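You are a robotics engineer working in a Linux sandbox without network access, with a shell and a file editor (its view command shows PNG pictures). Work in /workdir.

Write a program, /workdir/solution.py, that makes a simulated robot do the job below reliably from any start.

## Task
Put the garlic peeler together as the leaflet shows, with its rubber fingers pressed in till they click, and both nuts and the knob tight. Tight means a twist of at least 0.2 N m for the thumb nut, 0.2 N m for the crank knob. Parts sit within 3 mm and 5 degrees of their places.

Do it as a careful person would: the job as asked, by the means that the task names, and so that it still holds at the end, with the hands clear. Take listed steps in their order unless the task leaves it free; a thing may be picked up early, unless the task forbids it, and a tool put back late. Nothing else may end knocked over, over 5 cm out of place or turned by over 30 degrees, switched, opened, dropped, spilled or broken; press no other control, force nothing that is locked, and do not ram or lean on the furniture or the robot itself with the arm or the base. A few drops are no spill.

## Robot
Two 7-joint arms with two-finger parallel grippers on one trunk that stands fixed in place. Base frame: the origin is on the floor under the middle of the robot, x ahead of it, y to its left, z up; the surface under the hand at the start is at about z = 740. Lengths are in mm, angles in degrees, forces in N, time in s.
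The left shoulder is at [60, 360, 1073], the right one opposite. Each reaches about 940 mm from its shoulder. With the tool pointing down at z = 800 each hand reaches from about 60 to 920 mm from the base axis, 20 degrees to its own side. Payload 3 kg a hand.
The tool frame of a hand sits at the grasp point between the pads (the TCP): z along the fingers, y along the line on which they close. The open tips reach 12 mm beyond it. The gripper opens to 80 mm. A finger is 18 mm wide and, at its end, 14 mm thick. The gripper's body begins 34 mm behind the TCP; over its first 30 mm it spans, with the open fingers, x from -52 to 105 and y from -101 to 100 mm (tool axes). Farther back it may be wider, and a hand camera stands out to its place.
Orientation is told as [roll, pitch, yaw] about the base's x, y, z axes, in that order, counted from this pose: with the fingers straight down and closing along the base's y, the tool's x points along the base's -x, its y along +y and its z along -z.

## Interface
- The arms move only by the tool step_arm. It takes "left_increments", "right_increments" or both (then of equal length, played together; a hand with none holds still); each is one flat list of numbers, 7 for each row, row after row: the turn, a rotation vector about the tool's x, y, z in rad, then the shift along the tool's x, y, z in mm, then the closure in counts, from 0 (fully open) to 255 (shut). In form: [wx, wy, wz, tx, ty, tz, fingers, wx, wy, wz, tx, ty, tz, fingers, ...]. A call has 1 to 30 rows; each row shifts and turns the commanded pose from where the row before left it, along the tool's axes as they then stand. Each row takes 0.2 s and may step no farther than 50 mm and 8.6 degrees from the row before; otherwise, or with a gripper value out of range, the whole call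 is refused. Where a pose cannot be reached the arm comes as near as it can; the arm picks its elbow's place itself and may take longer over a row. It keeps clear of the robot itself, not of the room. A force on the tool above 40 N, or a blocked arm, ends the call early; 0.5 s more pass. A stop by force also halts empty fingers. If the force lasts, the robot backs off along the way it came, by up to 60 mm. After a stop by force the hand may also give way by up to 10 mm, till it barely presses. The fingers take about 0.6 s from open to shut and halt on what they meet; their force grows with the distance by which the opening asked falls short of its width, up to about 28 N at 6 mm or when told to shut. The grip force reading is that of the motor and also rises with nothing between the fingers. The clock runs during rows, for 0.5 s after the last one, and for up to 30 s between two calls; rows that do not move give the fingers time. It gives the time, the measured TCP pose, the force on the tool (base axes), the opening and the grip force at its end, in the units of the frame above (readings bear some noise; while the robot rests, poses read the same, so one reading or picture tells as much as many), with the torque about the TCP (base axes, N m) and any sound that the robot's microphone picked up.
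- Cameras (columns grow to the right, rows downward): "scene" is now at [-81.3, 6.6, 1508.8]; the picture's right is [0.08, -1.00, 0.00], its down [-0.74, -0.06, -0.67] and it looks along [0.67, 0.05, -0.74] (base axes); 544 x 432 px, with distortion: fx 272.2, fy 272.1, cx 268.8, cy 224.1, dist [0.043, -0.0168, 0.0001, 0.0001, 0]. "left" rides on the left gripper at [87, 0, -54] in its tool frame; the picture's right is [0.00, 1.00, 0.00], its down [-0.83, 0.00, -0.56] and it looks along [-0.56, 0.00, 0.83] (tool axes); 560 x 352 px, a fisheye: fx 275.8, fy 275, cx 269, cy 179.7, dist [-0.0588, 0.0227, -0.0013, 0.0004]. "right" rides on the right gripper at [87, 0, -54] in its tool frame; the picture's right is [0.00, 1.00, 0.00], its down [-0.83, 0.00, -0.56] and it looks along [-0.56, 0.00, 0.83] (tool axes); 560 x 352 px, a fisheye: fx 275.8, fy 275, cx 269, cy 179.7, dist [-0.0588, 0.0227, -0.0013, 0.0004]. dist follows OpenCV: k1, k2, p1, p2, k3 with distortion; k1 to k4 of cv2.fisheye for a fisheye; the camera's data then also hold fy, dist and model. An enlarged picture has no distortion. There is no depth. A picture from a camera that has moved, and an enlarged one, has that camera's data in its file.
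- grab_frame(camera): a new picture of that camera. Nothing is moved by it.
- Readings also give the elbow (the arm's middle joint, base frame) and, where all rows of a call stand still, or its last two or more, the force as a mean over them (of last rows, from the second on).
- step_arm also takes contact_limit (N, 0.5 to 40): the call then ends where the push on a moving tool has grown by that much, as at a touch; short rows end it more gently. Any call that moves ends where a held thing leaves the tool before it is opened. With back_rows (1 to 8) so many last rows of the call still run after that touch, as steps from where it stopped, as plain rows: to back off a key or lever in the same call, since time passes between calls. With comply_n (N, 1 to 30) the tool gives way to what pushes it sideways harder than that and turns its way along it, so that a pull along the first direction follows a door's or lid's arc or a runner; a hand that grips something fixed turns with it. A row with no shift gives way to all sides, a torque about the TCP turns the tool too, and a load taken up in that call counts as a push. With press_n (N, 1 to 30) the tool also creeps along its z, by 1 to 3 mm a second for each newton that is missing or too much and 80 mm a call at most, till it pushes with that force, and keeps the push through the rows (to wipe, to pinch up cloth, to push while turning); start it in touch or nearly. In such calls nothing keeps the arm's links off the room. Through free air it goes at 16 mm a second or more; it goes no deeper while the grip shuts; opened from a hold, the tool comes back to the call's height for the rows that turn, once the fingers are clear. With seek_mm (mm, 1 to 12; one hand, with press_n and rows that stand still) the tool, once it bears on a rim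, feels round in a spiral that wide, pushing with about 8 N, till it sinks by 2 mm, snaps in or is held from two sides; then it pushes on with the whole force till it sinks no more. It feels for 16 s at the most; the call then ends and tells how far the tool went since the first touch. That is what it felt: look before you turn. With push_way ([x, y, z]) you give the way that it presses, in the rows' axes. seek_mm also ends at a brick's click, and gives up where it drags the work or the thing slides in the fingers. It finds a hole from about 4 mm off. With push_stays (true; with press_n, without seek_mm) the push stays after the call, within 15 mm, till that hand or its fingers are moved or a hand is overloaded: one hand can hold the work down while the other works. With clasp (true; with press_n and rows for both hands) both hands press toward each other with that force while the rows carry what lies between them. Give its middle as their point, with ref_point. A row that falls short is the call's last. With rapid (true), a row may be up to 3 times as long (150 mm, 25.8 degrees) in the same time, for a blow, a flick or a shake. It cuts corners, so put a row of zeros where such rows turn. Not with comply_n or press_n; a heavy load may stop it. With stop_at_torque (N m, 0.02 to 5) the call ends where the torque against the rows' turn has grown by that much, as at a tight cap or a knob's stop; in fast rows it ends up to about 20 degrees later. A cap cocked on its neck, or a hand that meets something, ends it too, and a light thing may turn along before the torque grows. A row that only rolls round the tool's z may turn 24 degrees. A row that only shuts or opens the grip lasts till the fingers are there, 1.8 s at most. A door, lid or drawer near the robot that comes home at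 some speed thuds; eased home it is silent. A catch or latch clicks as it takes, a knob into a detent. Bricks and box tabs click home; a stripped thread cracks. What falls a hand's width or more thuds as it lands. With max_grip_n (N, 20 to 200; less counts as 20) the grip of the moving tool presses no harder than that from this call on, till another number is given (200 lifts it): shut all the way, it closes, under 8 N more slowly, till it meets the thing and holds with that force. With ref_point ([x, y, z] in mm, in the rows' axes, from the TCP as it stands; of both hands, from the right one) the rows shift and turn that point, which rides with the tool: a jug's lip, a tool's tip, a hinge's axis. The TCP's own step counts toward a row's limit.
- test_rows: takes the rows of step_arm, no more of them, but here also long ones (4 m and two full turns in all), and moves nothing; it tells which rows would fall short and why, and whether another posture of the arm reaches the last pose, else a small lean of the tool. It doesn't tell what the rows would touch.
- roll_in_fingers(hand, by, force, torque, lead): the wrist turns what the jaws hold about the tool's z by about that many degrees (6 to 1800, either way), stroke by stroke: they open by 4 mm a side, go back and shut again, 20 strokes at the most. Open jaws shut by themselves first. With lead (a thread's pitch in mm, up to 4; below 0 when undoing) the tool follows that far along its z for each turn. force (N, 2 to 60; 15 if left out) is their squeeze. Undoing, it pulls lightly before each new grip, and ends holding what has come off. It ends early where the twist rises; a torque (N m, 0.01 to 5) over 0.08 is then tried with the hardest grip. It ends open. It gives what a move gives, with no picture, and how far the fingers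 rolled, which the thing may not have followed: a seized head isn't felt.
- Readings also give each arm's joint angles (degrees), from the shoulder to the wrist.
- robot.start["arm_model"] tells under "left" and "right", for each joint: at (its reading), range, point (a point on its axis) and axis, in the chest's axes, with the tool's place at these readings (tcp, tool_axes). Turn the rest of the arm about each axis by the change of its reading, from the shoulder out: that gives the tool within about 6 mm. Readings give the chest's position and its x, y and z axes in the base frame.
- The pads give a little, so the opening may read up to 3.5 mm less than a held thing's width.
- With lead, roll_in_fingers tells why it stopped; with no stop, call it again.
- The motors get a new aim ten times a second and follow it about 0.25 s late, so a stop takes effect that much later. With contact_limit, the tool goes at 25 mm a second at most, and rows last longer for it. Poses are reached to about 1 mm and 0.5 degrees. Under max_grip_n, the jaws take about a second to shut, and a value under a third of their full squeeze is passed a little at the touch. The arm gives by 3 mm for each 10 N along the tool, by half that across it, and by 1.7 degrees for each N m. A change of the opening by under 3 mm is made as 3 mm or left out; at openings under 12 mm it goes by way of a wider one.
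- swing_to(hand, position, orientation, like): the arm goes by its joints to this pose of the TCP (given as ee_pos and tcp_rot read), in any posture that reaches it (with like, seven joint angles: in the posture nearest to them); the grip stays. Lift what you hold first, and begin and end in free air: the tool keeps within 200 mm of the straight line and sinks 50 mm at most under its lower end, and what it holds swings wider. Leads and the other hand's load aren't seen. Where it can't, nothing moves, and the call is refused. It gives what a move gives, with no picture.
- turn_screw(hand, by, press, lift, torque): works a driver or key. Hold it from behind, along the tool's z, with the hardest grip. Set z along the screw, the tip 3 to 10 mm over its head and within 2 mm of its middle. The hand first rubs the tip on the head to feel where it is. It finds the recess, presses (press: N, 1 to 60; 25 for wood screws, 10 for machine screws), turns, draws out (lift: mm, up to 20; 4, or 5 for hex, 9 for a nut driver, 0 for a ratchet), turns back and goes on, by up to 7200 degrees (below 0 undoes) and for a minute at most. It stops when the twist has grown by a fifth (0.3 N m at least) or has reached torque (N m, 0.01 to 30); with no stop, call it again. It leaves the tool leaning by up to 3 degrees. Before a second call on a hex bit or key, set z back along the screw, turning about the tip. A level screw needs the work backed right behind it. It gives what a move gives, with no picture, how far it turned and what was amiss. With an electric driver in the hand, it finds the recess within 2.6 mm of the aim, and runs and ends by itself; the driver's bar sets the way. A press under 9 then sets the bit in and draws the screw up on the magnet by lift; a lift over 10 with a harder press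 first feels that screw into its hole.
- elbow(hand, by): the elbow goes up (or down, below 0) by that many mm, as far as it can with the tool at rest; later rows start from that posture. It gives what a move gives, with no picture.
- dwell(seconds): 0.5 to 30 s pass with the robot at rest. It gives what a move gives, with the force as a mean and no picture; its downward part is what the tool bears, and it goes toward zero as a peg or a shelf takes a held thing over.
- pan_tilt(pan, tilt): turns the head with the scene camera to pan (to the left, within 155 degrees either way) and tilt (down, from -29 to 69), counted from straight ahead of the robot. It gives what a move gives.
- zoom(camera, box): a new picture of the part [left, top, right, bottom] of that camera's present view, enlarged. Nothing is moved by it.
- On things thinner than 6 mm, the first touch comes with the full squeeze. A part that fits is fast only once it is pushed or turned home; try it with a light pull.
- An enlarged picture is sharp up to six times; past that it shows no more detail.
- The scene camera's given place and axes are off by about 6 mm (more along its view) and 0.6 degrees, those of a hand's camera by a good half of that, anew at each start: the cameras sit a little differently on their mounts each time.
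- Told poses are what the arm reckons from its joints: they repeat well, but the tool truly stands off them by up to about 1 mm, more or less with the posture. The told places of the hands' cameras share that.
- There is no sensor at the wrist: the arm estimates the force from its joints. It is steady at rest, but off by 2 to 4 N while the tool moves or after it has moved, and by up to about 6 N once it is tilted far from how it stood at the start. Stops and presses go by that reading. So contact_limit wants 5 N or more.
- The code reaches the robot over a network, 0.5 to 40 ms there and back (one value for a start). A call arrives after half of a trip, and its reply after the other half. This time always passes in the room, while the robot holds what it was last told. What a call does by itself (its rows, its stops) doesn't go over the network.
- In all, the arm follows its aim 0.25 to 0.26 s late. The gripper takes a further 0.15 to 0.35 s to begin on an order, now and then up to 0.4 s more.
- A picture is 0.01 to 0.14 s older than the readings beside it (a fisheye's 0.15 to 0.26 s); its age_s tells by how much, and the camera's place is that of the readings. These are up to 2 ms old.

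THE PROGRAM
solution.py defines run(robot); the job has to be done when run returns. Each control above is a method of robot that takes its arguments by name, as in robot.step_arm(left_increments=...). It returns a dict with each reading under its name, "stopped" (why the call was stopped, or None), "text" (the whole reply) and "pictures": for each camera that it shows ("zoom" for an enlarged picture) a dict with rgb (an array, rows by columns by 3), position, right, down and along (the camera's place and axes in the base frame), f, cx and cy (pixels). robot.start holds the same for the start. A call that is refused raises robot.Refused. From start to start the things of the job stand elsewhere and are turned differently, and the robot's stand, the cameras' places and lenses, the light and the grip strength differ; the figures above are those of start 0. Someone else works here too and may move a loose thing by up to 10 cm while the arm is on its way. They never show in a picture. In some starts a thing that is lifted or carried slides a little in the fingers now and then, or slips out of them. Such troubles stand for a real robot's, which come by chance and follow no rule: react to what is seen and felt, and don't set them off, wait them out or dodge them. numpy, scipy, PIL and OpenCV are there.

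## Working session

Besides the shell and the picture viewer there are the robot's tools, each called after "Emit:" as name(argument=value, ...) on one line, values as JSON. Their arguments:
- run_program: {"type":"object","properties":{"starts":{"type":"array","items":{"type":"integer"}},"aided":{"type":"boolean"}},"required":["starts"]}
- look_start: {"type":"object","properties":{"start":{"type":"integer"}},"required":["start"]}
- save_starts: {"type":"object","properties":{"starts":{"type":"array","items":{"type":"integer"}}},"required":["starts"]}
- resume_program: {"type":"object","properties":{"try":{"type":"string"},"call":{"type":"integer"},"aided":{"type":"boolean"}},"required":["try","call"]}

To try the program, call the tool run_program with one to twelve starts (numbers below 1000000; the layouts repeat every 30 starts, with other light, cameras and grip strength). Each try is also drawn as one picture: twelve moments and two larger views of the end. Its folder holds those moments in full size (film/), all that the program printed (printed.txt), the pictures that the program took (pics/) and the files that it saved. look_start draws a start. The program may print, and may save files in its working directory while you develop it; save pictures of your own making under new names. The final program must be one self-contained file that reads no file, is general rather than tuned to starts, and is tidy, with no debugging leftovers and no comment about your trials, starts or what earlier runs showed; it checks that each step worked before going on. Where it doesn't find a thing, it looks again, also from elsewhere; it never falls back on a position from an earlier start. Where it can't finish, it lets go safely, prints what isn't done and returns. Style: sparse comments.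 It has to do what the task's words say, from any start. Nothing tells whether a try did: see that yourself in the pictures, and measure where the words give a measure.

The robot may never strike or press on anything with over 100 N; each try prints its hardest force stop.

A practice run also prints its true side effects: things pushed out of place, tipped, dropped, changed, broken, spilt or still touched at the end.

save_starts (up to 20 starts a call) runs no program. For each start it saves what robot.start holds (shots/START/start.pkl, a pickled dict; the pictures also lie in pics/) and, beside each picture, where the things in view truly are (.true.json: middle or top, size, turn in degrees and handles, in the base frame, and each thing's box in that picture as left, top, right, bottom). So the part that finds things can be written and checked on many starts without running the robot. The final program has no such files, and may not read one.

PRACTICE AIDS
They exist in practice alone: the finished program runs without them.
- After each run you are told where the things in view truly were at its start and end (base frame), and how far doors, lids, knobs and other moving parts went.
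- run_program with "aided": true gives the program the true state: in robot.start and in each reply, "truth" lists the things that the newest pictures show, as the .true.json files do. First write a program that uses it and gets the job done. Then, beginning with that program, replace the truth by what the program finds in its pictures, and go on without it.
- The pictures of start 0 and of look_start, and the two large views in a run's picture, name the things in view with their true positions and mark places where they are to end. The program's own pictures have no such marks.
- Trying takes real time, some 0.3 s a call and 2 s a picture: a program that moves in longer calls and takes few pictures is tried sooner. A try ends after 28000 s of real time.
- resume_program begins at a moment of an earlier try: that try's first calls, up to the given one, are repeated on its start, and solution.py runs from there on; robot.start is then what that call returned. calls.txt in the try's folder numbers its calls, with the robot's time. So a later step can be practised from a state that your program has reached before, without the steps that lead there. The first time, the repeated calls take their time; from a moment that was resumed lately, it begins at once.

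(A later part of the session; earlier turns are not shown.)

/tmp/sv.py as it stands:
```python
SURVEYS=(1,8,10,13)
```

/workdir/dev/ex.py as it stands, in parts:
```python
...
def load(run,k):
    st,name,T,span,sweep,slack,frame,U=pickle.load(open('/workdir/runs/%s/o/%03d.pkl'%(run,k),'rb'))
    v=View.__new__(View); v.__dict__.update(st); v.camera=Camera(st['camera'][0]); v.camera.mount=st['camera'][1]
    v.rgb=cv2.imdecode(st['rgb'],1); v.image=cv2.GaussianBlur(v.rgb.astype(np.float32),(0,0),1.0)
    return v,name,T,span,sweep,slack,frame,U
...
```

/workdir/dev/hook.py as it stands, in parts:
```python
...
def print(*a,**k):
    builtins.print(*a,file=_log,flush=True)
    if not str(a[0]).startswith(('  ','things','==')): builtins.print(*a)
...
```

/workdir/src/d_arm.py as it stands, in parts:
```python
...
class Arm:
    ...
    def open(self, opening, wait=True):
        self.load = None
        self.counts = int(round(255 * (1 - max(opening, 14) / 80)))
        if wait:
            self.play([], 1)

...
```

```bash
cd /workdir; python - <<'E'
import json
s=json.load(open('runs/031_start16/state06.json'))
print(type(s), s.keys() if isinstance(s,dict) else len(s))
import numpy as np
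for t in s['things']:
    T=np.array(t['pose']) if isinstance(t,dict) else None
    if T is not None: print(t['kind'], T[:3,3].round(0), round(np.degrees(np.arctan2(T[1,0],T[0,0]))), t.get('fitted'))
    else: print(t)
E
ls runs/031_start16 runs/031_start16/film; cat dev/sv.py; cat dev/mk.py
```

```text
<class 'dict'> dict_keys(['step', 'call', 'things', 'seen', 'scene', 'arms', 'table', 'start', 'lens'])
['base', [[0.05813225908378615, -0.9983088902983467, -2.2580967521110724e-06, 575.2117656382953], [0.9983088902622111, 0.058132259061470605, 8.935482385891192e-06, 154.3792454500111], [-8.789103239559788e-06, -2.7737178397989797e-06, 0.9999999999575291, 740.0], [0.0, 0.0, 0.0, 1.0]], True, [1, 2]]
['pan', [[-0.05813225951740733, 0.998308890275386, -7.262078885796556e-07, 575.3741425099299], [-0.9983088902603381, -0.058132259512471245, 5.580991014146099e-06, 154.53158520012863], [5.529336840530098e-06, 1.0494154093439512e-06, 0.9999999999841624, 754.0000001345047], [0.0, 0.0, 0.0, 1.0]], True, []]
['rotor', [[-0.02536376912984552, 0.99967828763445, -2.1160845253673905e-05, 572.6858063893221], [-0.9996782877453186, -0.02536376880289025, 1.5578877395832267e-05, 154.37762007400363], [1.5037146691644685e-05, 2.1549176600006286e-05, 0.9999999996547585, 764.9999999997149], [0.0, 0.0, 0.0, 1.0]], True, [3, 4, 11, 13]]
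['finger', [[-0.5218048122328425, 0.8530649083238242, -1.0821876196690717e-05, 608.7013605178436], [-0.8530649083919232, -0.5218048121762, 7.748544195024053e-06, 173.9704480730023], [9.631040671629327e-07, 1.3274990475120955e-05, 0.9999999999114236, 767.0002379401516], [0.0, 0.0, 0.0, 1.0]], True, []]
['finger', [[-0.4778734755670283, -0.8784286773960058, -8.820024788064945e-06, 607.661449990959], [0.8784286773737854, -0.4778734756303112, 7.506536928784364e-06, 132.98363778674187], [-1.0808813206794271e-05, -4.160587817353432e-06, 0.9999999999329295, 767.0004690808959], [0.0, 0.0, 0.0, 1.0]], True, []]
['leaflet', [[0.8819791533089893, -0.04682358629858656, 0.46895663434319496, 773.0], [0.04134277281135924, 0.9989031743698379, 0.021982342234837457, 136.0], [-0.4694715627858908, 0.0, 0.882947592858927, 740.0], [0.0, 0.0, 0.0, 1.0]], False, []]
['bar', [[0.0013241471319919633, -0.9999991233088992, -3.9756547391879305e-06, 462.6020267606873], [0.9999991233165315, 0.0013241471349060702, -7.304452632988466e-07, 149.8240030568403], [7.357089747563095e-07, -3.97468403679666e-06, 0.9999999999918303, 752.0425430437955], [0.0, 0.0, 0.0, 1.0]], False, [7]]
['rails', [[0.0013241471319919633, -0.9999991233088992, -3.9756547391879305e-06, 462.6020744685442], [0.9999991233165315, 0.0013241471349060702, -7.304452632988466e-07, 149.82401182218345], [7.357089747563095e-07, -3.97468403679666e-06, 0.9999999999918303, 740.0425430438935], [0.0, 0.0, 0.0, 1.0]], False, []]
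['block', [[0.05792865630985072, 0.9983207253934157, -5.3009121162365135e-06, 402.8598507645105], [-0.9983207254065898, 0.0579286563161087, 1.0345953722598877e-06, -74.51594882141873], [1.339932718666525e-06, 5.232077709458412e-06, 0.9999999999854149, 740.2070510420729], [0.0, 0.0, 0.0, 1.0]], False, [9]]
['shaft', [[0.05792865630985072, 0.9983207253934155, -5.300912116236513e-06, 406.451399360887], [-0.9983207254065897, 0.05792865631610868, 1.0345953722598874e-06, -136.41182831327183], [1.3399327186665247e-06, 5.232077709458412e-06, 0.9999999999854149, 745.5071341178242], [0.0, 0.0, 0.0, 1.0]], False, []]
['drum', [[0.9975679183046949, 0.06970113559891303, 8.090690521066178e-06, 547.9032109000972], [-0.06970113558549801, 0.9975679183365772, -1.928712885697526e-06, -163.58343234178832], [-8.20544677938283e-06, 1.3600917814036509e-06, 0.9999999999654104, 739.9690483416955], [0.0, 0.0, 0.0, 1.0]], False, []]
['finger', [[-0.025363769066928506, 0.9996782878395482, -6.396005662234195e-06, 573.7257081290551], [-0.9996782878475028, -0.02536376903408834, 5.164372415362857e-06, 195.36444020449605], [5.000484163597913e-06, 6.524935938804062e-06, 0.9999999999662103, 766.9997949800819], [0.0, 0.0, 0.0, 1.0]], True, []]
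['finger', [[-0.00898937114546587, -0.9721956128873633, 0.23399761000696817, 534.780525393817], [-0.037320721921355014, 0.23417021647204295, 0.9714790133773892, -16.804209602610797], [-0.9992629058069142, 2.5677948616190843e-08, -0.03838808510881187, 748.1493143616535], [0.0, 0.0, 0.0, 1.0]], False, []]
['finger', [[0.6889444032349891, 0.7248141894483652, -5.0491455057404295e-06, 571.6458817591124], [-0.7248141894428257, 0.6889444032519386, 3.188991975130218e-06, 113.39081664992364], [5.790007170995886e-06, 1.462654133894913e-06, 0.9999999999821679, 767.0001254558921], [0.0, 0.0, 0.0, 1.0]], True, []]
['finger', [[0.007775607144385167, 0.9792708183106533, -0.20240603829609377, 317.18315959869676], [0.03759173658669182, -0.20255533664947775, -0.9785490263319532, -92.09231547467964], [-0.9992629290001371, 1.8325095271184312e-08, -0.03838748137175324, 748.1434691025444], [0.0, 0.0, 0.0, 1.0]], False, []]
['knob', [[0.9518044370720032, 0.30670558124987884, 4.7016154498824124e-07, 408.2738897950021], [-0.3067055812499841, 0.9518044370720705, 1.6933708321913329e-07, 163.91417894661836], [-3.9556521612458356e-07, -3.0537695710581233e-07, 0.9999999999998751, 740.008442160617], [0.0, 0.0, 0.0, 1.0]], False, []]
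['bush', [[0.9998417133533303, -0.01779180255097803, 8.147636617725605e-07, 400.19563045809963], [0.017791802550848078, 0.9998417133536507, 1.6646795276060122e-07, 294.50132579464434], [-8.175964605115541e-07, -1.519454889107141e-07, 0.9999999999996543, 739.9938770268201], [0.0, 0.0, 0.0, 1.0]], False, []]
['nut', [[0.9643450569030851, 0.26464808940658757, -1.6793634395594032e-07, 386.19595294941564], [-0.2646480894066318, 0.9643450569030241, -3.5010671547946363e-07, 239.2506646787465], [6.929350982822145e-08, 3.8206771303107017e-07, 0.9999999999999246, 740.0033210129277], [0.0, 0.0, 0.0, 1.0]], False, []]
['nut', [[0.9259007073351792, -0.3777669654113613, -3.2590798815939963e-07, 402.7829070469443], [0.3777669654112344, 0.9259007073352056, -3.9122507772909867e-07, 96.0147313984805], [4.4955034716952797e-07, 2.391183045063752e-07, 0.9999999999998703, 740.0079324526636], [0.0, 0.0, 0.0, 1.0]], False, []]
['crank', [[0.6242216476231388, 0.7812472941640496, 6.981689475289632e-08, 350.24758540511675], [-0.7812472941640409, 0.6242216476231424, -1.1852119088952628e-07, 635.5617238420813], [-1.361755767581277e-07, 1.9439232942680782e-08, 0.9999999999999906, 740.008938905392], [0.0, 0.0, 0.0, 1.0]], False, []]
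runs/031_start16:
calls.txt
film
film.png
log.txt
o
pics
printed.txt
solution.py
state00.json
state01.json
state02.json
state03.json
state04.json
state05.json
state06.json
survey01.pkl
survey02.pkl
survey03.pkl
survey04.pkl
survey05.pkl
survey06.pkl
survey07.pkl
survey08.pkl
survey09.pkl
survey10.pkl

runs/031_start16/film:
00_0s.png
01_43s.png
02_79s.png
03_117s.png
04_151s.png
05_218s.png
06_274s.png
07_380s.png
08_480s.png
09_602s.png
10_621s.png
11_633s.png
import sys; _a=sys.argv; sys.argv=['x']; __name__='m'; exec(open('/workdir/dev/ex.py').read()); sys.argv=_a
def survey(run,k):
    d=pickle.load(open('/workdir/runs/%s/survey%02d.pkl'%(run,k),'rb')); cam=Camera('scene'); cam.mount=d['mount']; vs=[]
    for x in d['views']:
        r,dn,al,p=x['told'][:3].T
        vs.append(View(dict(rgb=cv2.imdecode(x['rgb'],1),position=p,right=r,down=dn,along=al,f=x['f'],cx=x['centre'][0],cy=x['centre'][1]),cam))
    return vs,d['things']
def bench(vs,things=(),strayed=()):
    W=Workbench.__new__(Workbench); W.head=np.array([-81,7,1509.]); W.things=[]; W.strayed=set(strayed); W.doubts=defaultdict(list)
    for k,p,f in things:
        if f: t=Thing(k,p); t.fitted=True; W.things.append(t)
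    W.take_stock(vs); return W
def crop(v,p,r=70,n=300):
    c=v.project(np.array([p]))[0]; h=v.scale(np.array(p))*r; s=n/2/h
    return np.array([[s,0,n/2-s*c[0]],[0,s,n/2-s*c[1]]])
import sys,glob,json
# usage: mk.py final | mk.py LAST [statefile] [v]
src=''.join(open(f).read() for f in sorted(glob.glob('/workdir/src/[a-z]_*.py')))
a=sys.argv[1:]
if a[0]!='final':
    st=next((json.load(open(x)) for x in a if x.endswith('.json')),None)
    for x in a:
        if x.startswith('from='): st['step']=int(x[5:])
    src+=open('/workdir/dev/hook.py').read()+'\nLAST=%d\nVERBOSE=%s\nSTATE=%r\n'%(int(a[0]),'v' in a,st)
    for x in a:
        if x.endswith('.py'): src+=open(x).read()
    if st: print('resume call',st['call'])
open('/workdir/solution.py','w').write(src); compile(src,'solution.py','exec')
```

```bash
cd /workdir; grep -n "step\|set_aside\|make_room\|!!\|> things" runs/031_start16/log.txt | cut -c1-420 | head -30
```

```text
14:  > things [('leaflet', [773, 138]), ('base', [575, 154]), ('bar', [462, 150]), ('rails', [462, 150]), ('block', [400, -76]), ('shaft', [403, -137]), ('rotor', [448, 406]), ('pan', [641, 427]), ('drum', [548, -164]), ('finger', [685, -84]), ('finger', [612, -31]), ('finger', [535, -17]), ('finger', [317, -92]), ('finger', [302, -55]), ('finger', [323, 118]), ('knob', [408, 164]), ('bush', [400, 294]), ('nut', [403
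15:== step 0 pan call 33 t 67 real 84
33:== step 1 rotor call 56 t 112 real 135
36:  !! Lost('the rotor is not where it was') spot:1322 < measure:1361 < take:1372 < fetch:1596 < fit:1765
39:  > things [('leaflet', [773, 136]), ('bar', [463, 150]), ('rails', [463, 150]), ('block', [400, -76]), ('shaft', [404, -137]), ('rotor', [355, 372]), ('drum', [548, -164]), ('finger', [685, -84]), ('finger', [535, -17]), ('finger', [612, -31]), ('finger', [317, -92]), ('finger', [303, -55]), ('finger', [323, 118]), ('knob', [408, 164]), ('bush', [400, 295]), ('nut', [386, 239]), ('nut', [403, 96]), ('crank', [362
56:== step 2 finger call 91 t 166 real 199
79:== step 3 finger call 132 t 234 real 275
104:== step 4 finger call 174 t 306 real 344
114:  !! Lost('the finger slipped out of the fingers') check_load:870 < play:860 < travel:949 < _trav:1945 < hand_over:1615 < fetch:1600 < fit:1765
118:  > things [('leaflet', [773, 136]), ('bar', [463, 150]), ('rails', [463, 150]), ('block', [400, -76]), ('shaft', [404, -137]), ('drum', [548, -164]), ('finger', [379, -7]), ('finger', [535, -17]), ('finger', [612, -31]), ('finger', [317, -92]), ('knob', [408, 164]), ('bush', [400, 295]), ('nut', [386, 239]), ('nut', [403, 96]), ('crank', [350, 636])] missing []
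145:== step 5 finger call 248 t 424 real 469
200:== step 6 finger call 324 t 584 real 683
201:  !! Trouble('the bar is out of reach') make_room:1507 < set_aside:1486 < clear_ahead:1581 < fetch:1589 < fit:1765
204:  > things [('leaflet', [773, 136]), ('bar', [463, 150]), ('rails', [463, 150]), ('block', [401, -76]), ('shaft', [404, -138]), ('drum', [548, -164]), ('finger', [535, -17]), ('finger', [317, -92]), ('knob', [408, 164]), ('bush', [400, 295]), ('nut', [386, 239]), ('nut', [403, 96]), ('crank', [327, 568])] missing []
205:  !! Trouble('the bar is out of reach') make_room:1507 < set_aside:1486 < clear_ahead:1581 < fetch:1589 < fit:1765
208:  > things [('leaflet', [773, 136]), ('bar', [463, 150]), ('rails', [463, 150]), ('block', [401, -76]), ('shaft', [404, -138]), ('drum', [548, -164]), ('finger', [535, -17]), ('finger', [317, -92]), ('knob', [408, 164]), ('bush', [400, 295]), ('nut', [386, 239]), ('nut', [403, 96]), ('crank', [327, 568])] missing []
209:  !! Trouble('the bar is out of reach') make_room:1507 < set_aside:1486 < clear_ahead:1581 < fetch:1589 < fit:1765
212:  > things [('leaflet', [773, 136]), ('bar', [463, 150]), ('rails', [463, 150]), ('block', [401, -76]), ('shaft', [404, -138]), ('drum', [548, -164]), ('finger', [535, -17]), ('finger', [317, -92]), ('knob', [408, 164]), ('bush', [400, 295]), ('nut', [403, 96]), ('nut', [386, 239]), ('crank', [328, 568])] missing []
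213:  !! Trouble('the bar is out of reach') make_room:1507 < set_aside:1486 < clear_ahead:1581 < fetch:1589 < fit:1765
216:  > things [('leaflet', [773, 136]), ('bar', [463, 150]), ('rails', [463, 150]), ('block', [401, -76]), ('shaft', [404, -138]), ('drum', [548, -164]), ('finger', [535, -17]), ('finger', [317, -92]), ('knob', [408, 164]), ('bush', [400, 295]), ('nut', [386, 239]), ('nut', [403, 96]), ('crank', [327, 568])] missing []
217:  !! Trouble('the bar is out of reach') make_room:1507 < set_aside:1486 < clear_ahead:1581 < fetch:1589 < fit:1765
220:  > things [('leaflet', [773, 136]), ('bar', [463, 150]), ('rails', [463, 150]), ('block', [401, -76]), ('shaft', [404, -138]), ('drum', [548, -164]), ('finger', [535, -17]), ('finger', [317, -92]), ('knob', [408, 164]), ('bush', [400, 295]), ('nut', [386, 239]), ('nut', [403, 96]), ('crank', [327, 568])] missing []
221:  !! Trouble('the bar is out of reach') make_room:1507 < set_aside:1486 < clear_ahead:1581 < fetch:1589 < fit:1765
224:  > things [('leaflet', [773, 136]), ('bar', [463, 150]), ('rails', [463, 150]), ('block', [401, -76]), ('shaft', [404, -138]), ('drum', [548, -164]), ('finger', [535, -17]), ('finger', [317, -92]), ('knob', [408, 164]), ('bush', [400, 295]), ('nut', [403, 96]), ('nut', [386, 239]), ('crank', [327, 568])] missing []
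225:  !! Trouble('the bar is out of reach') make_room:1507 < set_aside:1486 < clear_ahead:1581 < fetch:1589 < fit:1765
228:  > things [('leaflet', [773, 136]), ('bar', [463, 150]), ('rails', [463, 150]), ('block', [401, -76]), ('shaft', [404, -138]), ('drum', [548, -164]), ('finger', [535, -17]), ('finger', [317, -92]), ('knob', [408, 164]), ('bush', [400, 295]), ('nut', [386, 239]), ('nut', [403, 96]), ('crank', [327, 568])] missing []
229:  !! Trouble('the bar is out of reach') make_room:1507 < set_aside:1486 < clear_ahead:1581 < fetch:1589 < fit:1765
231:step 6 Traceback (most recent call last):
```

View /workdir/runs/031_start16/film/09_602s.png

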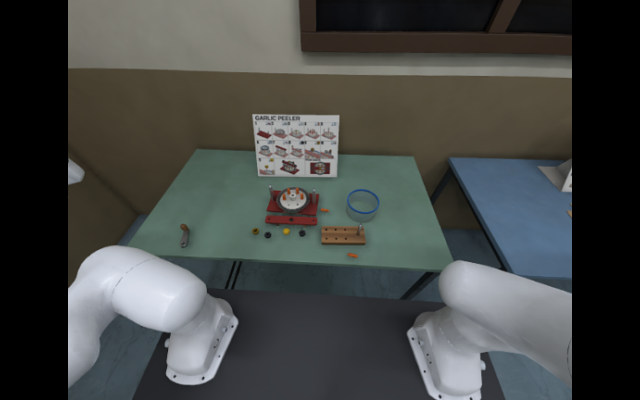

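```bash
cd /workdir; awk '/== step 10 bar/,/== step 11/' runs/031_start17/log.txt | cut -c1-230 | head -40; echo ......; for s in 9 18 19 1 11 15; do echo "--- $s"; awk '/== step 10 bar/,/== step 11/' runs/031_start$s/log.txt | grep -v TRUTH | cut -c1-200 | tail -9; done
```

```text
== step 10 bar call 467 t 831 real 901
  [101] l spot bar share 0.90 d[-0.9 -0.2  1.3] r[0.  0.  0.1] -> [538.7 329.5 740.8] yaw 179.8 lean 0.4
  [102] l spot bar share 0.84 d[-0.4  0.5  0.1] r[ 0.  0. -0.] -> [538.3 329.9 740.9] yaw -0.3 lean 0.4
      both 0.80 d[ 0.3 -0.1 -0.1] -> [538.6 329.8 740.8] yaw -0.3 lean 0.4
  #474 t842  l {'contact_limit': 9} p[538.9 330.0 754.0] e[0.6 -0.1 -0.5] F[1 0 0] w47.6  
  > grasp bar [539. 330. 741.] w37.7/38.0 cost 0.0 gap 14.2
  [103] l check_hold bar share 0.86 d[0.4 0.8 0.5] r[0.5 0.4 0. ] -> [538.  330.5 780.4] yaw -0.3 lean 0.4
  TRUTH {'name': 'bearing bar', 'centre': [672.0, 3.0, 913.0], 'yaw': 93.0, 'tilt': 0, 'foot_top_z': [908.0, 919.0]}
  [104] l spot stud share 0.66 d[ 0.5 -0.2  0.4] r[-0. -0.  0.] -> [625.9  64.2 740.4] yaw 92.2 lean 0.0
  TRUTH {'name': 'bearing bar', 'centre': [666.0, 197.0, 914.0], 'yaw': 92.0, 'tilt': 0, 'foot_top_z': [908.0, 919.0]}
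  [105] l spot stud share 0.59 d[-0.2  0.1  0.8] r[ 0. -0. -0.] -> [618.2 260.1 740.8] yaw 92.2 lean 0.0
  [106] l check_hold bar share 0.88 d[-0.2  0.1  0.2] r[ 0.1  0.1 -0. ] -> [622.2 162.7 882.1] yaw -88.1 lean 0.0
  #488 t863  l {'contact_limit': 9} p[621.7 161.1 869.8] e[0.3 -0.4 25.4] F[0 1 1] w37.7  stopped in row 6 (left hand): the force on the tool changed by as much as was asked; the commanded pose now lies on the row's line as far al
  > lower left [ 0.3 -0.4 24. ] tilt 0.4 F[0.4, 0.8, 1.3]
  #489 t866  l {'press_n': 12 'seek_mm': 3 'push_way': [0.00523596383141958 -0.008726415877184502 0.9999482158335473]} p[620.5 160.5 858.3] e[-1.2 -0.6 -11.5] F[1 1 3] w37.7  the left tool went since the first touch: [-0.9 -0.6 -1
  TRUTH {'name': 'skin pan', 'centre': [616.0, 163.0, 766.0], 'yaw': 38.0, 'tilt': 0, 'foot_top_z': [755.0, 777.0]}
  TRUTH {'name': 'rubber finger', 'centre': [582.0, 140.0, 787.0], 'yaw': 11.0, 'tilt': 0, 'foot_top_z': [767.0, 807.0]}
  TRUTH {'name': 'rubber finger', 'centre': [579.0, 180.0, 787.0], 'yaw': 116.0, 'tilt': 0, 'foot_top_z': [767.0, 807.0]}
  TRUTH {'name': 'rubber finger', 'centre': [612.0, 204.0, 787.0], 'yaw': 145.0, 'tilt': 0, 'foot_top_z': [767.0, 807.0]}
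  #490 t868  l  p[621.5 160.2 888.2] e[1.0 -0.3 -7.6] F[2 0 0] w24.1  stopped in row 7 (left hand): the held thing left the tool; the commanded pose is now the measured one
  !! Lost('the bar slipped out of the fingers') check_load:870 < play:860 < slide:881 < insert:1691 < fit:1767
Trouble: the bar slipped out of the fingers
  TRUTH {'name': 'peeler base', 'centre': [616.0, 163.0, 798.0], 'yaw': -88.0, 'tilt': 0, 'foot_top_z': [740.0, 856.0]}
  TRUTH {'name': 'peeler rotor', 'centre': [616.0, 163.0, 782.0], 'yaw': 155.0, 'tilt': 0, 'foot_top_z': [765.0, 800.0]}
  TRUTH {'name': 'drive shaft', 'centre': [616.0, 163.0, 830.0], 'yaw': -24.0, 'tilt': 0, 'foot_top_z': [786.0, 873.0]}
  TRUTH {'name': 'peeling drum', 'centre': [617.0, 163.0, 794.0], 'yaw': -29.0, 'tilt': 0, 'foot_top_z': [758.0, 831.0]}
  TRUTH {'name': 'bearing bar', 'centre': [616.0, 163.0, 849.0], 'yaw': 92.0, 'tilt': 6, 'foot_top_z': [832.0, 866.0]}
  TRUTH {'name': 'rubber finger', 'centre': [653.0, 146.0, 787.0], 'yaw': -49.0, 'tilt': 0, 'foot_top_z': [767.0, 807.0]}
  TRUTH {'name': 'rubber finger', 'centre': [649.0, 186.0, 787.0], 'yaw': -128.0, 'tilt': 0, 'foot_top_z': [767.0, 807.0]}
  #493 t875 dwell r {'seconds': 0.5} p[250.3 -699.8 1099.3] e[0.3 0.2 -0.7] F[1 1 0] w23.8  
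  [107] l find bar share 0.54 d[ 1.2 12.7  0. ] r[-0.   0.   5.9] -> [989.5 429.9 740. ] yaw 23.9 lean 0.0
  > things [('leaflet', [821, 69]), ('block', [439, -85]), ('knob', [368, 10]), ('bush', [366, 71]), ('nut', [368, -102]), ('nut', [397, 266]), ('crank', [460, 466]), ('bar', [990, 430])] missing []
  !! Trouble('the bar is out of reach') make_room:1507 < set_aside:1486 < fetch:1594 < fit:1765
Trouble: the bar is out of reach
  #505 t889 dwell r {'seconds': 0.5} p[250.0 -700.0 1099.3] e[0.0 0.0 -0.7] F[1 0 3] w23.8  
  [108] l find bar share 0.48 d[ 2.9 12.2 -0. ] r[-0.   0.   9.6] -> [985.1 427.5 740. ] yaw 21.6 lean 0.0
  > things [('leaflet', [820, 70]), ('block', [439, -85]), ('knob', [368, 10]), ('bush', [366, 71]), ('nut', [368, -102]), ('nut', [397, 266]), ('crank', [460, 466]), ('bar', [985, 427])] missing []
  !! Trouble('the bar is out of reach') make_room:1507 < set_aside:1486 < fetch:1594 < fit:1765
Trouble: the bar is out of reach
  #517 t904 dwell r {'seconds': 0.5} p[250.0 -700.0 1099.3] e[0.0 0.0 -0.7] F[1 0 0] w23.8  
......
--- 9
  [110] l spot stud share 0.68 d[-0.5  0.  -0.1] r[-0.  0. -0.] -> [607.9 242.  739.9] yaw 81.2 lean 0.0
  [111] l check_hold bar share 0.89 d[ 0.1  0.  -0. ] r[-0.  0. -0.] -> [593.2 145.7 881.9] yaw -98.4 lean 0.0
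  #536 t1017  l {'contact_limit': 9} p[593.4 145.1 855.6] e[0.3 0.1 12.2] F[-2 -1 0] w37.8  stopped in row 16 (left hand): the force on the tool changed by as much as was asked; the commanded pose now
  > lower left [ 0.2  0.1 10.5] tilt 0.4 F[-2.5, -1.3, -0.3]
  #537 t1020  l {'press_n': 12 'seek_mm': 3 'push_way': [0.0017453283658983084 0.01221698222769553 0.999923846687408]} p[593.1 145.3 845.3] e[-0.3 0.2 -10.3] F[-1 -1 3] w37.8  the left tool went since
  #538 t1022  l {'contact_limit': 12} p[593.2 145.4 845.3] e[0.1 0.1 12.0] F[-1 -1 4] w37.8  stopped in row 6 (left hand): the force on the tool changed by as much as was asked; the commanded pose now
  > pressed snap False z 0.2 F[-0.8, -0.6, 3.8]
  [112] l spot bar share 0.90 d[-0.   1.3  1. ] r[ 0.  -0.  -0.2] -> [593.1 146.4 833. ] yaw -98.9 lean 0.0
== step 11 nut call 542 t 1026 real 1116
--- 18
  [113] r spot stud share 0.68 d[ 0.6  0.1 -0.7] r[0. 0. 0.] -> [685.1  -5.6 739.3] yaw 76.0 lean 0.0
  [114] r check_hold bar share 0.86 d[-0.2 -0.  -0.1] r[-0.   0.1 -0. ] -> [ 661.  -100.2  881.3] yaw 75.8 lean 0.6
  #511 t916  r {'contact_limit': 9} p[670.6 -62.6 857.5] e[0.2 -0.3 11.7] F[-2 0 1] w37.4  stopped in row 16 (right hand): the force on the tool changed by as much as was asked; the commanded pose now
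  > lower left [ 0.2 -0.3 10.3] tilt 0.3 F[-1.6, 0.4, 0.7]
  #512 t922  r {'press_n': 12 'seek_mm': 3 'push_way': [-0.49999999999999994 -0.0015114987028135175 0.8660240847526537]} p[669.7 -62.0 847.4] e[-0.9 0.6 -10.1] F[-1 1 2] w37.4  the right tool went sin
  #513 t924  r {'contact_limit': 12} p[669.7 -62.0 847.4] e[0.0 0.0 12.0] F[-1 1 1] w37.4  stopped in row 6 (right hand): the force on the tool changed by as much as was asked; the commanded pose now 
  > pressed snap False z -0.6 F[-0.8, 1.2, 1.3]
  [115] r spot bar share 0.92 d[-0.6  0.4  0.5] r[-0.  0.  0.] -> [ 660.4 -100.4  832.5] yaw 75.8 lean 0.0
== step 11 nut call 517 t 927 real 1014
--- 19
  [120] l spot stud share 0.73 d[ 0.2 -0.1  0.8] r[-0.  0.  0.] -> [593.9 210.  740.8] yaw 86.8 lean 0.0
  [121] l check_hold bar share 0.92 d[-0.  0. -0.] r[ 0.1 -0.2  0. ] -> [588.1 112.2 882.1] yaw -93.6 lean 0.2
  #595 t1047  l {'contact_limit': 9} p[588.3 92.5 857.0] e[0.2 0.2 12.4] F[1 1 0] w37.7  stopped in row 15 (left hand): the force on the tool changed by as much as was asked; the commanded pose now li
  > lower left [ 0.8  0.2 10.7] tilt 0.4 F[1.2, 1.2, -0.5]
  #596 t1051  l {'press_n': 12 'seek_mm': 3 'push_way': [-0.2655561174868088 -0.0 0.9640954042341101]} p[588.9 92.6 846.6] e[0.6 0.1 -10.4] F[-1 1 0] w37.7  the left tool went since the first touch: [
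  #597 t1052  l {'contact_limit': 12} p[589.1 92.6 846.6] e[0.2 0.0 12.0] F[-2 0 2] w37.7  stopped in row 5 (left hand): the force on the tool changed by as much as was asked; the commanded pose now l
  > pressed snap False z 0.1 F[-2.0, 0.2, 1.8]
  [122] l spot bar share 0.88 d[ 0.9 -0.7  0.3] r[-0.   0.   0.3] -> [589.2 111.5 832.3] yaw -93.0 lean 0.0
== step 11 nut call 601 t 1056 real 1127
--- 1
  [112] r spot stud share 0.71 d[ 0.5 -0.3  0.3] r[-0.  0.  0.] -> [584.5 197.6 740.3] yaw 90.2 lean 0.0
  [113] r check_hold bar share 0.81 d[-0.   0.1  0.1] r[ 0.1 -0.2 -0. ] -> [584.5  99.2 881.6] yaw 90.0 lean 0.0
  #549 t1031  r {'contact_limit': 9} p[584.6 120.3 857.4] e[-0.1 -0.3 12.5] F[0 0 1] w37.8  stopped in row 15 (right hand): the force on the tool changed by as much as was asked; the commanded pose no
  > lower left [-0.1 -0.3 11. ] tilt 0.1 F[-0.4, 0.4, 0.6]
  #550 t1035  r {'press_n': 12 'seek_mm': 3 'push_way': [-0.2655561174868088 -0.0 0.9640954042341101]} p[584.7 119.8 846.7] e[0.1 -0.5 -10.7] F[-1 2 0] w37.8  the right tool went since the first touch
  #551 t1036  r {'contact_limit': 12} p[584.9 120.0 846.7] e[0.2 0.2 12.0] F[-2 1 2] w37.8  stopped in row 6 (right hand): the force on the tool changed by as much as was asked; the commanded pose now
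  > pressed snap False z 0.6 F[-2.0, 1.1, 1.6]
  [114] r spot bar share 0.91 d[ 0.1 -0.8  0.7] r[0.  0.  0.2] -> [584.6  99.  832.7] yaw 90.2 lean 0.0
== step 11 nut call 555 t 1040 real 1087
--- 11
  [109] l spot stud share 0.71 d[-2.2  0.7 -0. ] r[-0.  0.  0.] -> [618.7  11.8 740. ] yaw 84.1 lean 0.0
  [110] l spot stud share 0.77 d[ 0.7 -0.3 -0.2] r[0. 0. 0.] -> [639.7 206.4 739.8] yaw 84.1 lean 0.0
  [111] l check_hold bar share 0.96 d[-0.1 -0.  -0. ] r[-0.1 -0.1 -0. ] -> [629.1 109.1 881.8] yaw -96.5 lean 0.0
  #538 t1005  l {'contact_limit': 9} p[626.0 69.5 848.3] e[0.7 -0.3 1.6] F[1 -2 7] w37.6  
  > lower left [ 0.7 -0.2  0.7] tilt 0.4 F[0.9, -2.5, 6.6]
  #539 t1007  l {'contact_limit': 12} p[625.9 69.4 848.3] e[0.6 -0.4 13.6] F[1 -4 3] w37.6  stopped in row 6 (left hand): the force on the tool changed by as much as was asked; the commanded pose now 
  > pressed snap False z 0.7 F[1.4, -3.7, 2.7]
  [112] l spot bar share 0.92 d[0.5 0.5 1. ] r[ 0.  -0.   0.2] -> [629.7 109.6 833. ] yaw -95.9 lean 0.0
== step 11 nut call 543 t 1011 real 1098
--- 15
  [106] l spot stud share 0.66 d[-0.2  0.1  0.1] r[-0.  0.  0.] -> [725.7 -51.1 740.1] yaw 100.7 lean 0.0
  [107] l spot stud share 0.72 d[-0.2  0.3 -0.1] r[-0.  0.  0.] -> [689.1 141.7 739.9] yaw 100.7 lean 0.0
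  [108] l check_hold bar share 0.86 d[-0.1  0.1  0.1] r[0.3 0.1 0. ] -> [708.   44.7 881.6] yaw -79.3 lean 0.0
  #502 t871  l {'contact_limit': 9} p[707.1 45.8 845.6] e[-0.4 0.4 1.6] F[0 0 3] w37.7  
  > lower left [ 0.1  0.  -0.1] tilt 0.2 F[0.0, 0.4, 3.1]
  #503 t873  l {'contact_limit': 12} p[707.0 45.9 845.5] e[-0.5 0.5 13.5] F[0 1 4] w37.7  stopped in row 6 (left hand): the force on the tool changed by as much as was asked; the commanded pose now li
  > pressed snap False z -0.2 F[-0.4, 1.0, 3.9]
  [109] l spot bar share 0.91 d[0.2 1.3 0.6] r[ 0.  0. -0.] -> [707.6  46.6 832.6] yaw -79.2 lean 0.0
== step 11 nut call 507 t 876 real 943
```

```bash
cd /workdir; for s in 15 9 18 19 1 11; do echo "--- $s"; awk '/== step 13 bush/,/== step 14/' runs/031_start$s/log.txt | cut -c1-220 | tail -8; done; grep -n "FORCE\|force" runs/031_start1/log.txt | cut -c1-250 | head
```

```text
--- 15
  #652 t1417  l {'contact_limit': 9} p[706.3 43.7 864.2] e[0.6 0.1 10.4] F[0 0 2] w27.0  stopped in row 21 (left hand): the force on the tool changed by as much as was asked; the commanded pose now lies on the row's line
  > lower left [0.2 0.4 8.7] tilt 0.5 F[-0.1, -0.5, 1.6]
  #653 t1423  l {'press_n': 28 'seek_mm': 3 'push_way': [-0.010471784116245792 0.001745232668436617 0.9999436463623117]} p[706.6 43.2 854.3] e[0.3 -0.5 -9.9] F[0 0 2] w27.0  the left tool went since the first touch: [0.4
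  #654 t1426  l {'contact_limit': 28} p[706.6 43.2 854.3] e[0.0 0.0 20.0] F[-4 1 3] w27.0  stopped in row 12 (left hand): the force on the tool changed by as much as was asked; the commanded pose now lies on the row's li
  > pressed snap False z -1.2 F[-3.8, 0.7, 3.0]
  TRUTH {'name': 'brass bush', 'centre': [706.0, 44.0, 845.0], 'yaw': -39.0, 'tilt': 2, 'foot_top_z': [835.0, 855.0]}
  [135] l spot bush share 0.82 d[ 0.8 -0.4  3.2] r[0. 0. 0.] -> [707.1  43.2 835.2] yaw -64.2 lean 0.0
== step 14 crank call 658 t 1430 real 2008
--- 9
  #684 t1553  l {'contact_limit': 9} p[591.8 145.7 873.5] e[-0.1 0.8 20.1] F[-1 -2 3] w26.3  stopped in row 14 (left hand): the force on the tool changed by as much as was asked; the commanded pose now lies on the row's 
  > lower left [ 0.   0.8 17.7] tilt 0.2 F[-0.6, -2.0, 2.6]
  #685 t1559  l {'press_n': 28 'seek_mm': 3 'push_way': [0.04536298812925378 -0.0017435316721533306 0.9989690482719139]} p[591.7 145.1 856.0] e[-0.1 -0.6 -17.5] F[0 -1 4] w26.3  the left tool went since the first touch: 
  #686 t1562  l {'contact_limit': 28} p[591.7 145.1 856.0] e[0.0 0.0 20.0] F[-4 0 5] w26.3  stopped in row 10 (left hand): the force on the tool changed by as much as was asked; the commanded pose now lies on the row's l
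  > pressed snap False z 0.2 F[-4.0, -0.2, 5.0]
  TRUTH {'name': 'brass bush', 'centre': [592.0, 143.0, 841.0], 'yaw': -113.0, 'tilt': 0, 'foot_top_z': [832.0, 850.0]}
  [139] l spot bush share 0.95 d[-0.2  0.7  0.2] r[-0.  0.  0.] -> [592.  145.  832.2] yaw -68.9 lean 0.0
== step 14 crank call 690 t 1566 real 2147
--- 18
  #636 t1422  l {'contact_limit': 9} p[656.6 -99.7 862.2] e[0.0 -0.6 7.5] F[1 0 0] w26.6  stopped in row 21 (left hand): the force on the tool changed by as much as was asked; the commanded pose now lies on the row's lin
  > lower left [ 0.1 -0.5  6.7] tilt 0.2 F[0.9, 0.4, 0.4]
  #637 t1430  l {'press_n': 28 'seek_mm': 3 'push_way': [-0.003490651415223732 0.008726482333333374 0.9999558309539395]} p[656.8 -99.7 855.7] e[0.2 0.0 -6.5] F[-1 1 2] w26.6  the left tool went since the first touch: [0.
  #638 t1432  l {'contact_limit': 28} p[656.8 -99.7 855.7] e[0.0 0.0 20.0] F[0 1 1] w26.6  stopped in row 11 (left hand): the force on the tool changed by as much as was asked; the commanded pose now lies on the row's li
  > pressed snap False z 0.2 F[-0.5, 0.8, 0.8]
  TRUTH {'name': 'brass bush', 'centre': [657.0, -101.0, 841.0], 'yaw': -32.0, 'tilt': 0, 'foot_top_z': [832.0, 850.0]}
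  [137] l spot bush share 0.98 d[ 0.  -0.6  0.1] r[-0.  0. -0.] -> [656.9 -99.5 832.1] yaw -89.2 lean 0.0
== step 14 crank call 642 t 1436 real 1972
--- 19
  #730 t1548  l {'contact_limit': 9} p[589.1 111.4 866.4] e[0.4 -1.1 10.1] F[0 1 2] w26.2  stopped in row 19 (left hand): the force on the tool changed by as much as was asked; the commanded pose now lies on the row's li
  > lower left [ 0.5 -0.1  8.6] tilt 0.3 F[0.5, 0.8, 2.4]
  #731 t1552  l {'press_n': 28 'seek_mm': 3 'push_way': [-0.25544575793579055 0.0033748434297035603 0.9668174983855198]} p[589.7 111.2 857.5] e[0.6 -0.2 -8.9] F[0 0 1] w26.2  the left tool went since the first touch: [0.
  #732 t1554  l {'contact_limit': 28} p[589.9 111.2 857.1] e[0.2 0.0 19.6] F[-1 2 2] w26.4  stopped in row 9 (left hand): the force on the tool changed by as much as was asked; the commanded pose now lies on the row's li
  > pressed snap False z -0.7 F[-0.6, 1.7, 1.6]
  TRUTH {'name': 'brass bush', 'centre': [589.0, 110.0, 841.0], 'yaw': 58.0, 'tilt': 2, 'foot_top_z': [832.0, 851.0]}
  [145] l spot bush share 0.91 d[ 1.  -0.3  0.6] r[0. 0. 0.] -> [589.3 111.2 832.6] yaw -78.0 lean 0.0
== step 14 crank call 736 t 1558 real 2024
--- 1
  #748 t1641  r {'contact_limit': 9} p[583.2 98.0 862.7] e[0.6 -0.3 8.0] F[-1 0 2] w26.2  stopped in row 21 (right hand): the force on the tool changed by as much as was asked; the commanded pose now lies on the row's li
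  > lower left [ 0.7 -0.3  6.7] tilt 0.3 F[-0.6, 0.1, 1.9]
  #749 t1647  r {'press_n': 28 'seek_mm': 3 'push_way': [-0.029666244085110757 0.024421424576677855 0.9992614812868192]} p[583.0 98.4 856.1] e[-0.2 0.4 -6.6] F[-1 0 4] w26.2  the right tool went since the first touch: [-
  #750 t1649  r {'contact_limit': 28} p[583.1 98.4 856.0] e[0.1 0.0 19.9] F[-4 -2 5] w26.2  stopped in row 10 (right hand): the force on the tool changed by as much as was asked; the commanded pose now lies on the row's 
  > pressed snap False z 0.0 F[-4.0, -1.8, 5.3]
  TRUTH {'name': 'brass bush', 'centre': [583.0, 99.0, 841.0], 'yaw': 136.0, 'tilt': 0, 'foot_top_z': [832.0, 850.0]}
  [154] r spot bush share 0.93 d[ 0.2  0.1 -0.4] r[-0.  0. -0.] -> [582.6  98.6 831.6] yaw 120.2 lean 0.0
== step 14 crank call 754 t 1653 real 2231
--- 11
  #672 t1504  r {'contact_limit': 9} p[630.7 107.1 873.9] e[0.1 0.8 19.4] F[0 0 1] w26.6  stopped in row 16 (right hand): the force on the tool changed by as much as was asked; the commanded pose now lies on the row's li
  > lower left [ 0.   0.4 17.5] tilt 0.3 F[0.0, -0.2, 1.0]
  #673 t1512  r {'press_n': 28 'seek_mm': 3 'push_way': [-0.0017453283658983088 0.006981249664896758 0.999974107655799]} p[629.7 107.0 855.4] e[-1.0 -0.1 -18.5] F[-2 0 0] w26.6  the right tool went since the first touch:
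  #674 t1514  r {'contact_limit': 28} p[629.7 106.9 855.4] e[0.0 -0.1 20.0] F[-4 -1 1] w26.6  stopped in row 12 (right hand): the force on the tool changed by as much as was asked; the commanded pose now lies on the row'
  > pressed snap False z -1.0 F[-3.9, -0.7, 1.4]
  TRUTH {'name': 'brass bush', 'centre': [630.0, 108.0, 841.0], 'yaw': 63.0, 'tilt': 0, 'foot_top_z': [832.0, 850.0]}
  [135] r spot bush share 0.99 d[-0.7  0.5 -0.6] r[-0. -0. -0.] -> [631.3 107.5 831.4] yaw 69.1 lean 0.0
== step 14 crank call 678 t 1519 real 2103
48:  #80 t160  r {'contact_limit': 18} p[584.6 99.4 789.7] e[-0.2 0.9 15.8] F[-1 -2 1] w28.0  stopped in row 8 (right hand): the force on the tool changed by as much as was asked; the commanded pose now lies on the row's line as far along as the tool
72:  #121 t225  l {'contact_limit': 18} p[621.6 80.0 800.5] e[0.7 0.3 14.1] F[0 -1 0] w12.9  heard: snap | stopped in row 10 (left hand): the force on the tool changed by as much as was asked; the commanded pose now lies on the row's line as far alon
96:  #165 t307  l {'contact_limit': 18} p[621.6 122.3 799.9] e[1.4 -0.8 13.5] F[0 1 2] w12.9  heard: snap | stopped in row 9 (left hand): the force on the tool changed by as much as was asked; the commanded pose now lies on the row's line as far alon
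118:  #206 t374  r {'contact_limit': 18} p[587.0 57.7 801.1] e[1.2 -0.5 14.5] F[0 1 2] w12.9  heard: snap | stopped in row 10 (right hand): the force on the tool changed by as much as was asked; the commanded pose now lies on the row's line as far al
152:  #269 t486  r {'contact_limit': 9} p[581.2 142.6 810.2] e[0.1 0.5 8.9] F[-1 2 2] w12.9  stopped in row 7 (right hand): the force on the tool changed by as much as was asked; the commanded pose now lies on the row's line as far along as the tool 
192:  #337 t623  l {'contact_limit': 18} p[549.6 77.2 799.4] e[-0.7 -1.6 14.7] F[0 -2 1] w13.3  heard: snap | stopped in row 7 (left hand): the force on the tool changed by as much as was asked; the commanded pose now lies on the row's line as far al
244:  #425 t790  r {'contact_limit': 18} p[548.3 119.6 800.9] e[0.3 2.2 15.2] F[-2 1 2] w12.9  heard: snap | stopped in row 10 (right hand): the force on the tool changed by as much as was asked; the commanded pose now lies on the row's line as far a
259:  #456 t845  l {'contact_limit': 9} p[585.9 97.6 860.8] e[0.7 -0.2 15.9] F[0 1 0] w13.6  stopped in row 6 (left hand): the force on the tool changed by as much as was asked; the commanded pose now lies on the row's line as far along as the tool g
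262:  #458 t853  l {'contact_limit': 20} p[586.0 99.5 845.9] e[0.8 -0.9 15.5] F[-1 -2 0] w13.6  stopped in row 9 (left hand): the force on the tool changed by as much as was asked; the commanded pose now lies on the row's line as far along as the too
299:  #523 t985  l {'contact_limit': 9} p[517.6 92.8 831.1] e[-1.8 -1.5 3.9] F[-4 2 1] w3.5  stopped in row 16 (left hand): the force on the tool changed by as much as was asked; the commanded pose now lies on the row's line as far along as the tool 
```

```bash
cd /workdir; awk '/== step 8 shaft/,/== step 10/' runs/031_start17/log.txt | cut -c1-200; grep -n "TRUTH.*\(base\|rotor\|pan\)" runs/031_start17/log.txt | cut -c1-150 | head -20; sed -n 1,13p runs/031_start17/log.txt | cut -c1-200; grep -n "#489" runs/031_start17/log.txt; sed -n '/^48[5-9]/p;/^490/p' runs/031_start17/calls.txt | cut -c1-300
```

```text
== step 8 shaft call 412 t 730 real 793
  [89] l spot shaft share 0.94 d[0.2 0.5 0.3] r[-0.  -0.  -0.1] -> [ 441.8 -147.4  746. ] yaw -90.1 lean 0.0
  #419 t751 elbow l {'hand': 'left' 'by': 400} p[440.4 -180.0 861.1] e[-1.0 -0.2 0.1] F[1 -1 0] w24.6 [37 36 20 101 -16 45 -25] 
  [90] l spot shaft share 0.93 d[-0.4 -0.2  0.1] r[-0.  -0.  -0.1] -> [ 441.4 -147.6  746.1] yaw -90.2 lean 0.0
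      both 0.57 d[0.4 0.3 0. ] -> [ 441.8 -147.3  746.1] yaw -90.2 lean 0.0
  #424 t758  l {'contact_limit': 9} p[442.0 -147.3 805.0] e[0.7 0.1 0.1] F[1 1 0] w24.6  
  > grasp shaft [ 442. -147.  746.] w13.9/14.0 cost 0.0 gap 28.0
  [91] l check_hold shaft share 0.90 d[-0.5  0.8 -0.1] r[0.7 0.4 0.4] -> [ 441.9 -147.2  786.3] yaw -90.6 lean 1.0
  TRUTH {'name': 'drive shaft', 'centre': [627.0, 156.0, 881.0], 'yaw': -27.0, 'tilt': 1, 'foot_top_z': [838.0, 925.0]}
  [92] l spot rotor share 0.99 d[ 2.8 -0.  -0.1] r[-0. -0.  4.] -> [621.6 161.8 764.9] yaw -82.6 lean 0.0
  [93] l check_hold shaft share 0.89 d[ 0.1  0.  -0. ] r[-0.2  0.   0.1] -> [622.1 161.7 830.3] yaw -22.4 lean 0.4
  #436 t775  l {'contact_limit': 9} p[620.5 161.8 857.9] e[-0.5 0.5 15.6] F[0 0 1] w13.9  stopped in row 7 (left hand): the force on the tool changed by as much as was asked; the commanded pose now li
  > lower left [-0.3  0.6 13.6] tilt 0.2 F[0.2, 0.5, 1.2]
  #437 t783  l {'press_n': 20 'seek_mm': 3 'push_way': [0.012217000835247169 -0.010471002603441523 0.999870543117993]} p[621.0 159.7 845.0] e[0.5 -2.1 -12.9] F[1 0 0] w13.9  the left tool went since t
  #438 t785  l {'contact_limit': 20} p[621.5 159.8 844.9] e[0.5 0.1 15.9] F[0 1 1] w13.9  stopped in row 7 (left hand): the force on the tool changed by as much as was asked; the commanded pose now li
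  > pressed snap False z 0.6 F[0.5, 0.7, 1.0]
  TRUTH {'name': 'drive shaft', 'centre': [620.0, 162.0, 830.0], 'yaw': -24.0, 'tilt': 1, 'foot_top_z': [786.0, 874.0]}
  TRUTH {'name': 'rubber finger', 'centre': [583.0, 179.0, 787.0], 'yaw': 116.0, 'tilt': 0, 'foot_top_z': [767.0, 807.0]}
  TRUTH {'name': 'rubber finger', 'centre': [616.0, 203.0, 787.0], 'yaw': 145.0, 'tilt': 0, 'foot_top_z': [767.0, 807.0]}
  [94] l spot shaft share 0.87 d[-0.1  0.1  0.7] r[-0.   0.  -1.5] -> [621.5 161.9 786.2] yaw -24.2 lean 0.0
== step 9 drum call 442 t 789 real 854
  [95] l spot drum share 0.93 d[ 4.8 -0.1  1.3] r[ 0. -0.  0.] -> [ 651.8 -160.2  741.4] yaw 3.3 lean 0.0
  [96] l spot drum share 0.98 d[-0.   0.  -0.3] r[ 0. -0. -0.] -> [ 651.7 -160.2  741. ] yaw -131.7 lean 0.0
      both 0.97 d[0.  0.  0.1] -> [ 651.7 -160.2  741.1] yaw -131.7 lean 0.0
  #450 t803  l {'contact_limit': 9} p[601.3 -115.4 813.1] e[-0.3 0.2 0.0] F[0 0 -1] w15.1  
  > grasp drum [ 652. -160.  741.] w3.5/4.7 cost 0.0 gap 28.0
  [97] l check_hold drum share 0.98 d[ 1.1 -0.6  0. ] r[-0.1  0.1  0.7] -> [ 651.2 -159.5  781.8] yaw -132.1 lean 0.7
  TRUTH {'name': 'peeling drum', 'centre': [706.0, 130.0, 868.0], 'yaw': -21.0, 'tilt': 0, 'foot_top_z': [831.0, 905.0]}
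  [98] l spot rotor share 0.81 d[-0.4 -0.2 -0.7] r[-0.  0. -8.] -> [621.2 161.6 764.3] yaw -90.7 lean 0.0
  TRUTH {'name': 'peeling drum', 'centre': [620.0, 162.0, 917.0], 'yaw': -30.0, 'tilt': 0, 'foot_top_z': [881.0, 954.0]}
  [99] l check_hold drum share 0.97 d[ 1.1 -0.4 -0. ] r[-0.3  0.2  1. ] -> [620.5 161.3 882.7] yaw -76.7 lean 0.0
  #463 t827  l {'contact_limit': 9} p[557.2 143.4 830.8] e[-0.4 -0.4 3.6] F[0 -2 1] w3.5  stopped in row 17 (left hand): the force on the tool changed by as much as was asked; the commanded pose now l
  > lower left [ 0.2 -0.3  2.1] tilt 0.2 F[-0.5, -1.5, 1.0]
  > pressed snap False z 2.1 F[-0.5, -1.5, 1.0]
  TRUTH {'name': 'peeling drum', 'centre': [621.0, 162.0, 794.0], 'yaw': -29.0, 'tilt': 0, 'foot_top_z': [758.0, 831.0]}
  [100] l spot drum share 0.99 d[ 1.3 -0.1  0.6] r[-0. -0.  0.] -> [622.5 161.5 759.1] yaw -75.7 lean 0.0
== step 10 bar call 467 t 831 real 901
22:  TRUTH {'name': 'skin pan', 'centre': [528.0, 101.0, 841.0], 'yaw': 40.0, 'tilt': 0, 'foot_top_z': [830.0, 853.0]}
24:  TRUTH {'name': 'skin pan', 'centre': [621.0, 162.0, 804.0], 'yaw': 40.0, 'tilt': 0, 'foot_top_z': [792.0, 815.0]}
29:  TRUTH {'name': 'skin pan', 'centre': [620.0, 162.0, 766.0], 'yaw': 38.0, 'tilt': 0, 'foot_top_z': [755.0, 777.0]}
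38:  TRUTH {'name': 'peeler rotor', 'centre': [688.0, 140.0, 836.0], 'yaw': 152.0, 'tilt': 0, 'foot_top_z': [818.0, 854.0]}
40:  TRUTH {'name': 'peeler rotor', 'centre': [620.0, 162.0, 810.0], 'yaw': 152.0, 'tilt': 0, 'foot_top_z': [792.0, 828.0]}
46:  TRUTH {'name': 'peeler rotor', 'centre': [620.0, 162.0, 782.0], 'yaw': 152.0, 'tilt': 0, 'foot_top_z': [765.0, 800.0]}
285:  TRUTH {'name': 'skin pan', 'centre': [616.0, 163.0, 766.0], 'yaw': 38.0, 'tilt': 0, 'foot_top_z': [755.0, 777.0]}
292:  TRUTH {'name': 'peeler base', 'centre': [616.0, 163.0, 798.0], 'yaw': -88.0, 'tilt': 0, 'foot_top_z': [740.0, 856.0]}
293:  TRUTH {'name': 'peeler rotor', 'centre': [616.0, 163.0, 782.0], 'yaw': 155.0, 'tilt': 0, 'foot_top_z': [765.0, 800.0]}
  #4 t11 dwell r {'seconds': 0.5} p[249.9 -700.1 1099.9] e[-0.1 -0.1 -0.1] F[1 -1 1] w80.0  
  [1] l calibrate_hand rotor share 0.96 d[-10.7  -6.5  -2.1] r[-0.1 -0.7 -0. ] -> [474.6 367.9 738. ] yaw 1.9 lean 0.7
  [2] l calibrate_hand rotor share 0.98 d[ 1.5  1.6 -2.2] r[-0.4 -0.3  0.2] -> [476.1 369.3 737.8] yaw 2.1 lean 0.5
  [3] l calibrate_hand rotor share 0.92 d[ 2.  -0.7 -1.8] r[-0.4  0.  -0.2] -> [478.2 368.4 738.2] yaw 1.9 lean 0.4
  [4] l calibrate_hand rotor share 0.89 d[ 0.6 -3.3 -2.1] r[0.3 0.2 0. ] -> [478.7 365.2 737.9] yaw 1.9 lean 0.4
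  calib left misfit 0.23 [-3.63  1.1  -1.73] [0.09 0.29 0.23] [476.6 366.6 739.9] yaw 1.9 lean 0.0
  [5] l spot base share 0.79 d[-9.6 -5.6 -0.3] r[-0.  -0.   0.1] -> [621.8 161.3 739.8] yaw 92.2 lean 0.0
  [6] r calibrate_hand block share 0.99 d[-6.7 -3.3 -0.8] r[ 0.1 -0.2  0.4] -> [440.9 -84.  739.3] yaw -89.9 lean 0.3
  [7] r calibrate_hand block share 1.00 d[-2.2  0.4 -0.9] r[ 0.2 -0.1 -0. ] -> [438.7 -83.5 739.1] yaw -90.0 lean 0.2
  [8] r calibrate_hand block share 0.99 d[-1.  -0.2 -0.5] r[0.1 0.  0.1] -> [437.7 -83.6 739.5] yaw -89.9 lean 0.1
  [9] r calibrate_hand block share 0.99 d[ 0.1 -2.9 -0.7] r[-0.   0.2  0. ] -> [437.8 -86.6 739.3] yaw -89.9 lean 0.2
  calib right misfit 0.14 [-0.31  0.18 -1.01] [ 0.13 -0.34  0.19] [439.2 -85.3 740. ] yaw -90.2 lean 0.0
  calib scene misfit 0.54 [-0.2  13.12 -0.63] [ 0.38  0.29 -0.07] [485.  374.4 740. ] yaw 1.9 lean 0.0
284:  #489 t866  l {'press_n': 12 'seek_mm': 3 'push_way': [0.00523596383141958 -0.008726415877184502 0.9999482158335473]} p[620.5 160.5 858.3] e[-1.2 -0.6 -11.5] F[1 1 3] w37.7  the left tool went since the first touch: [-0.9 -0.6 -11.5] | stopped in row 3 (left hand): it sank and bears again or is held from two sides; the commanded pose is now the measured one
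485 858.0 s zoom
486 859.5 s step_arm
487 861.2 s step_arm
488 862.9 s step_arm
489 865.8 s step_arm
490 867.5 s step_arm
```

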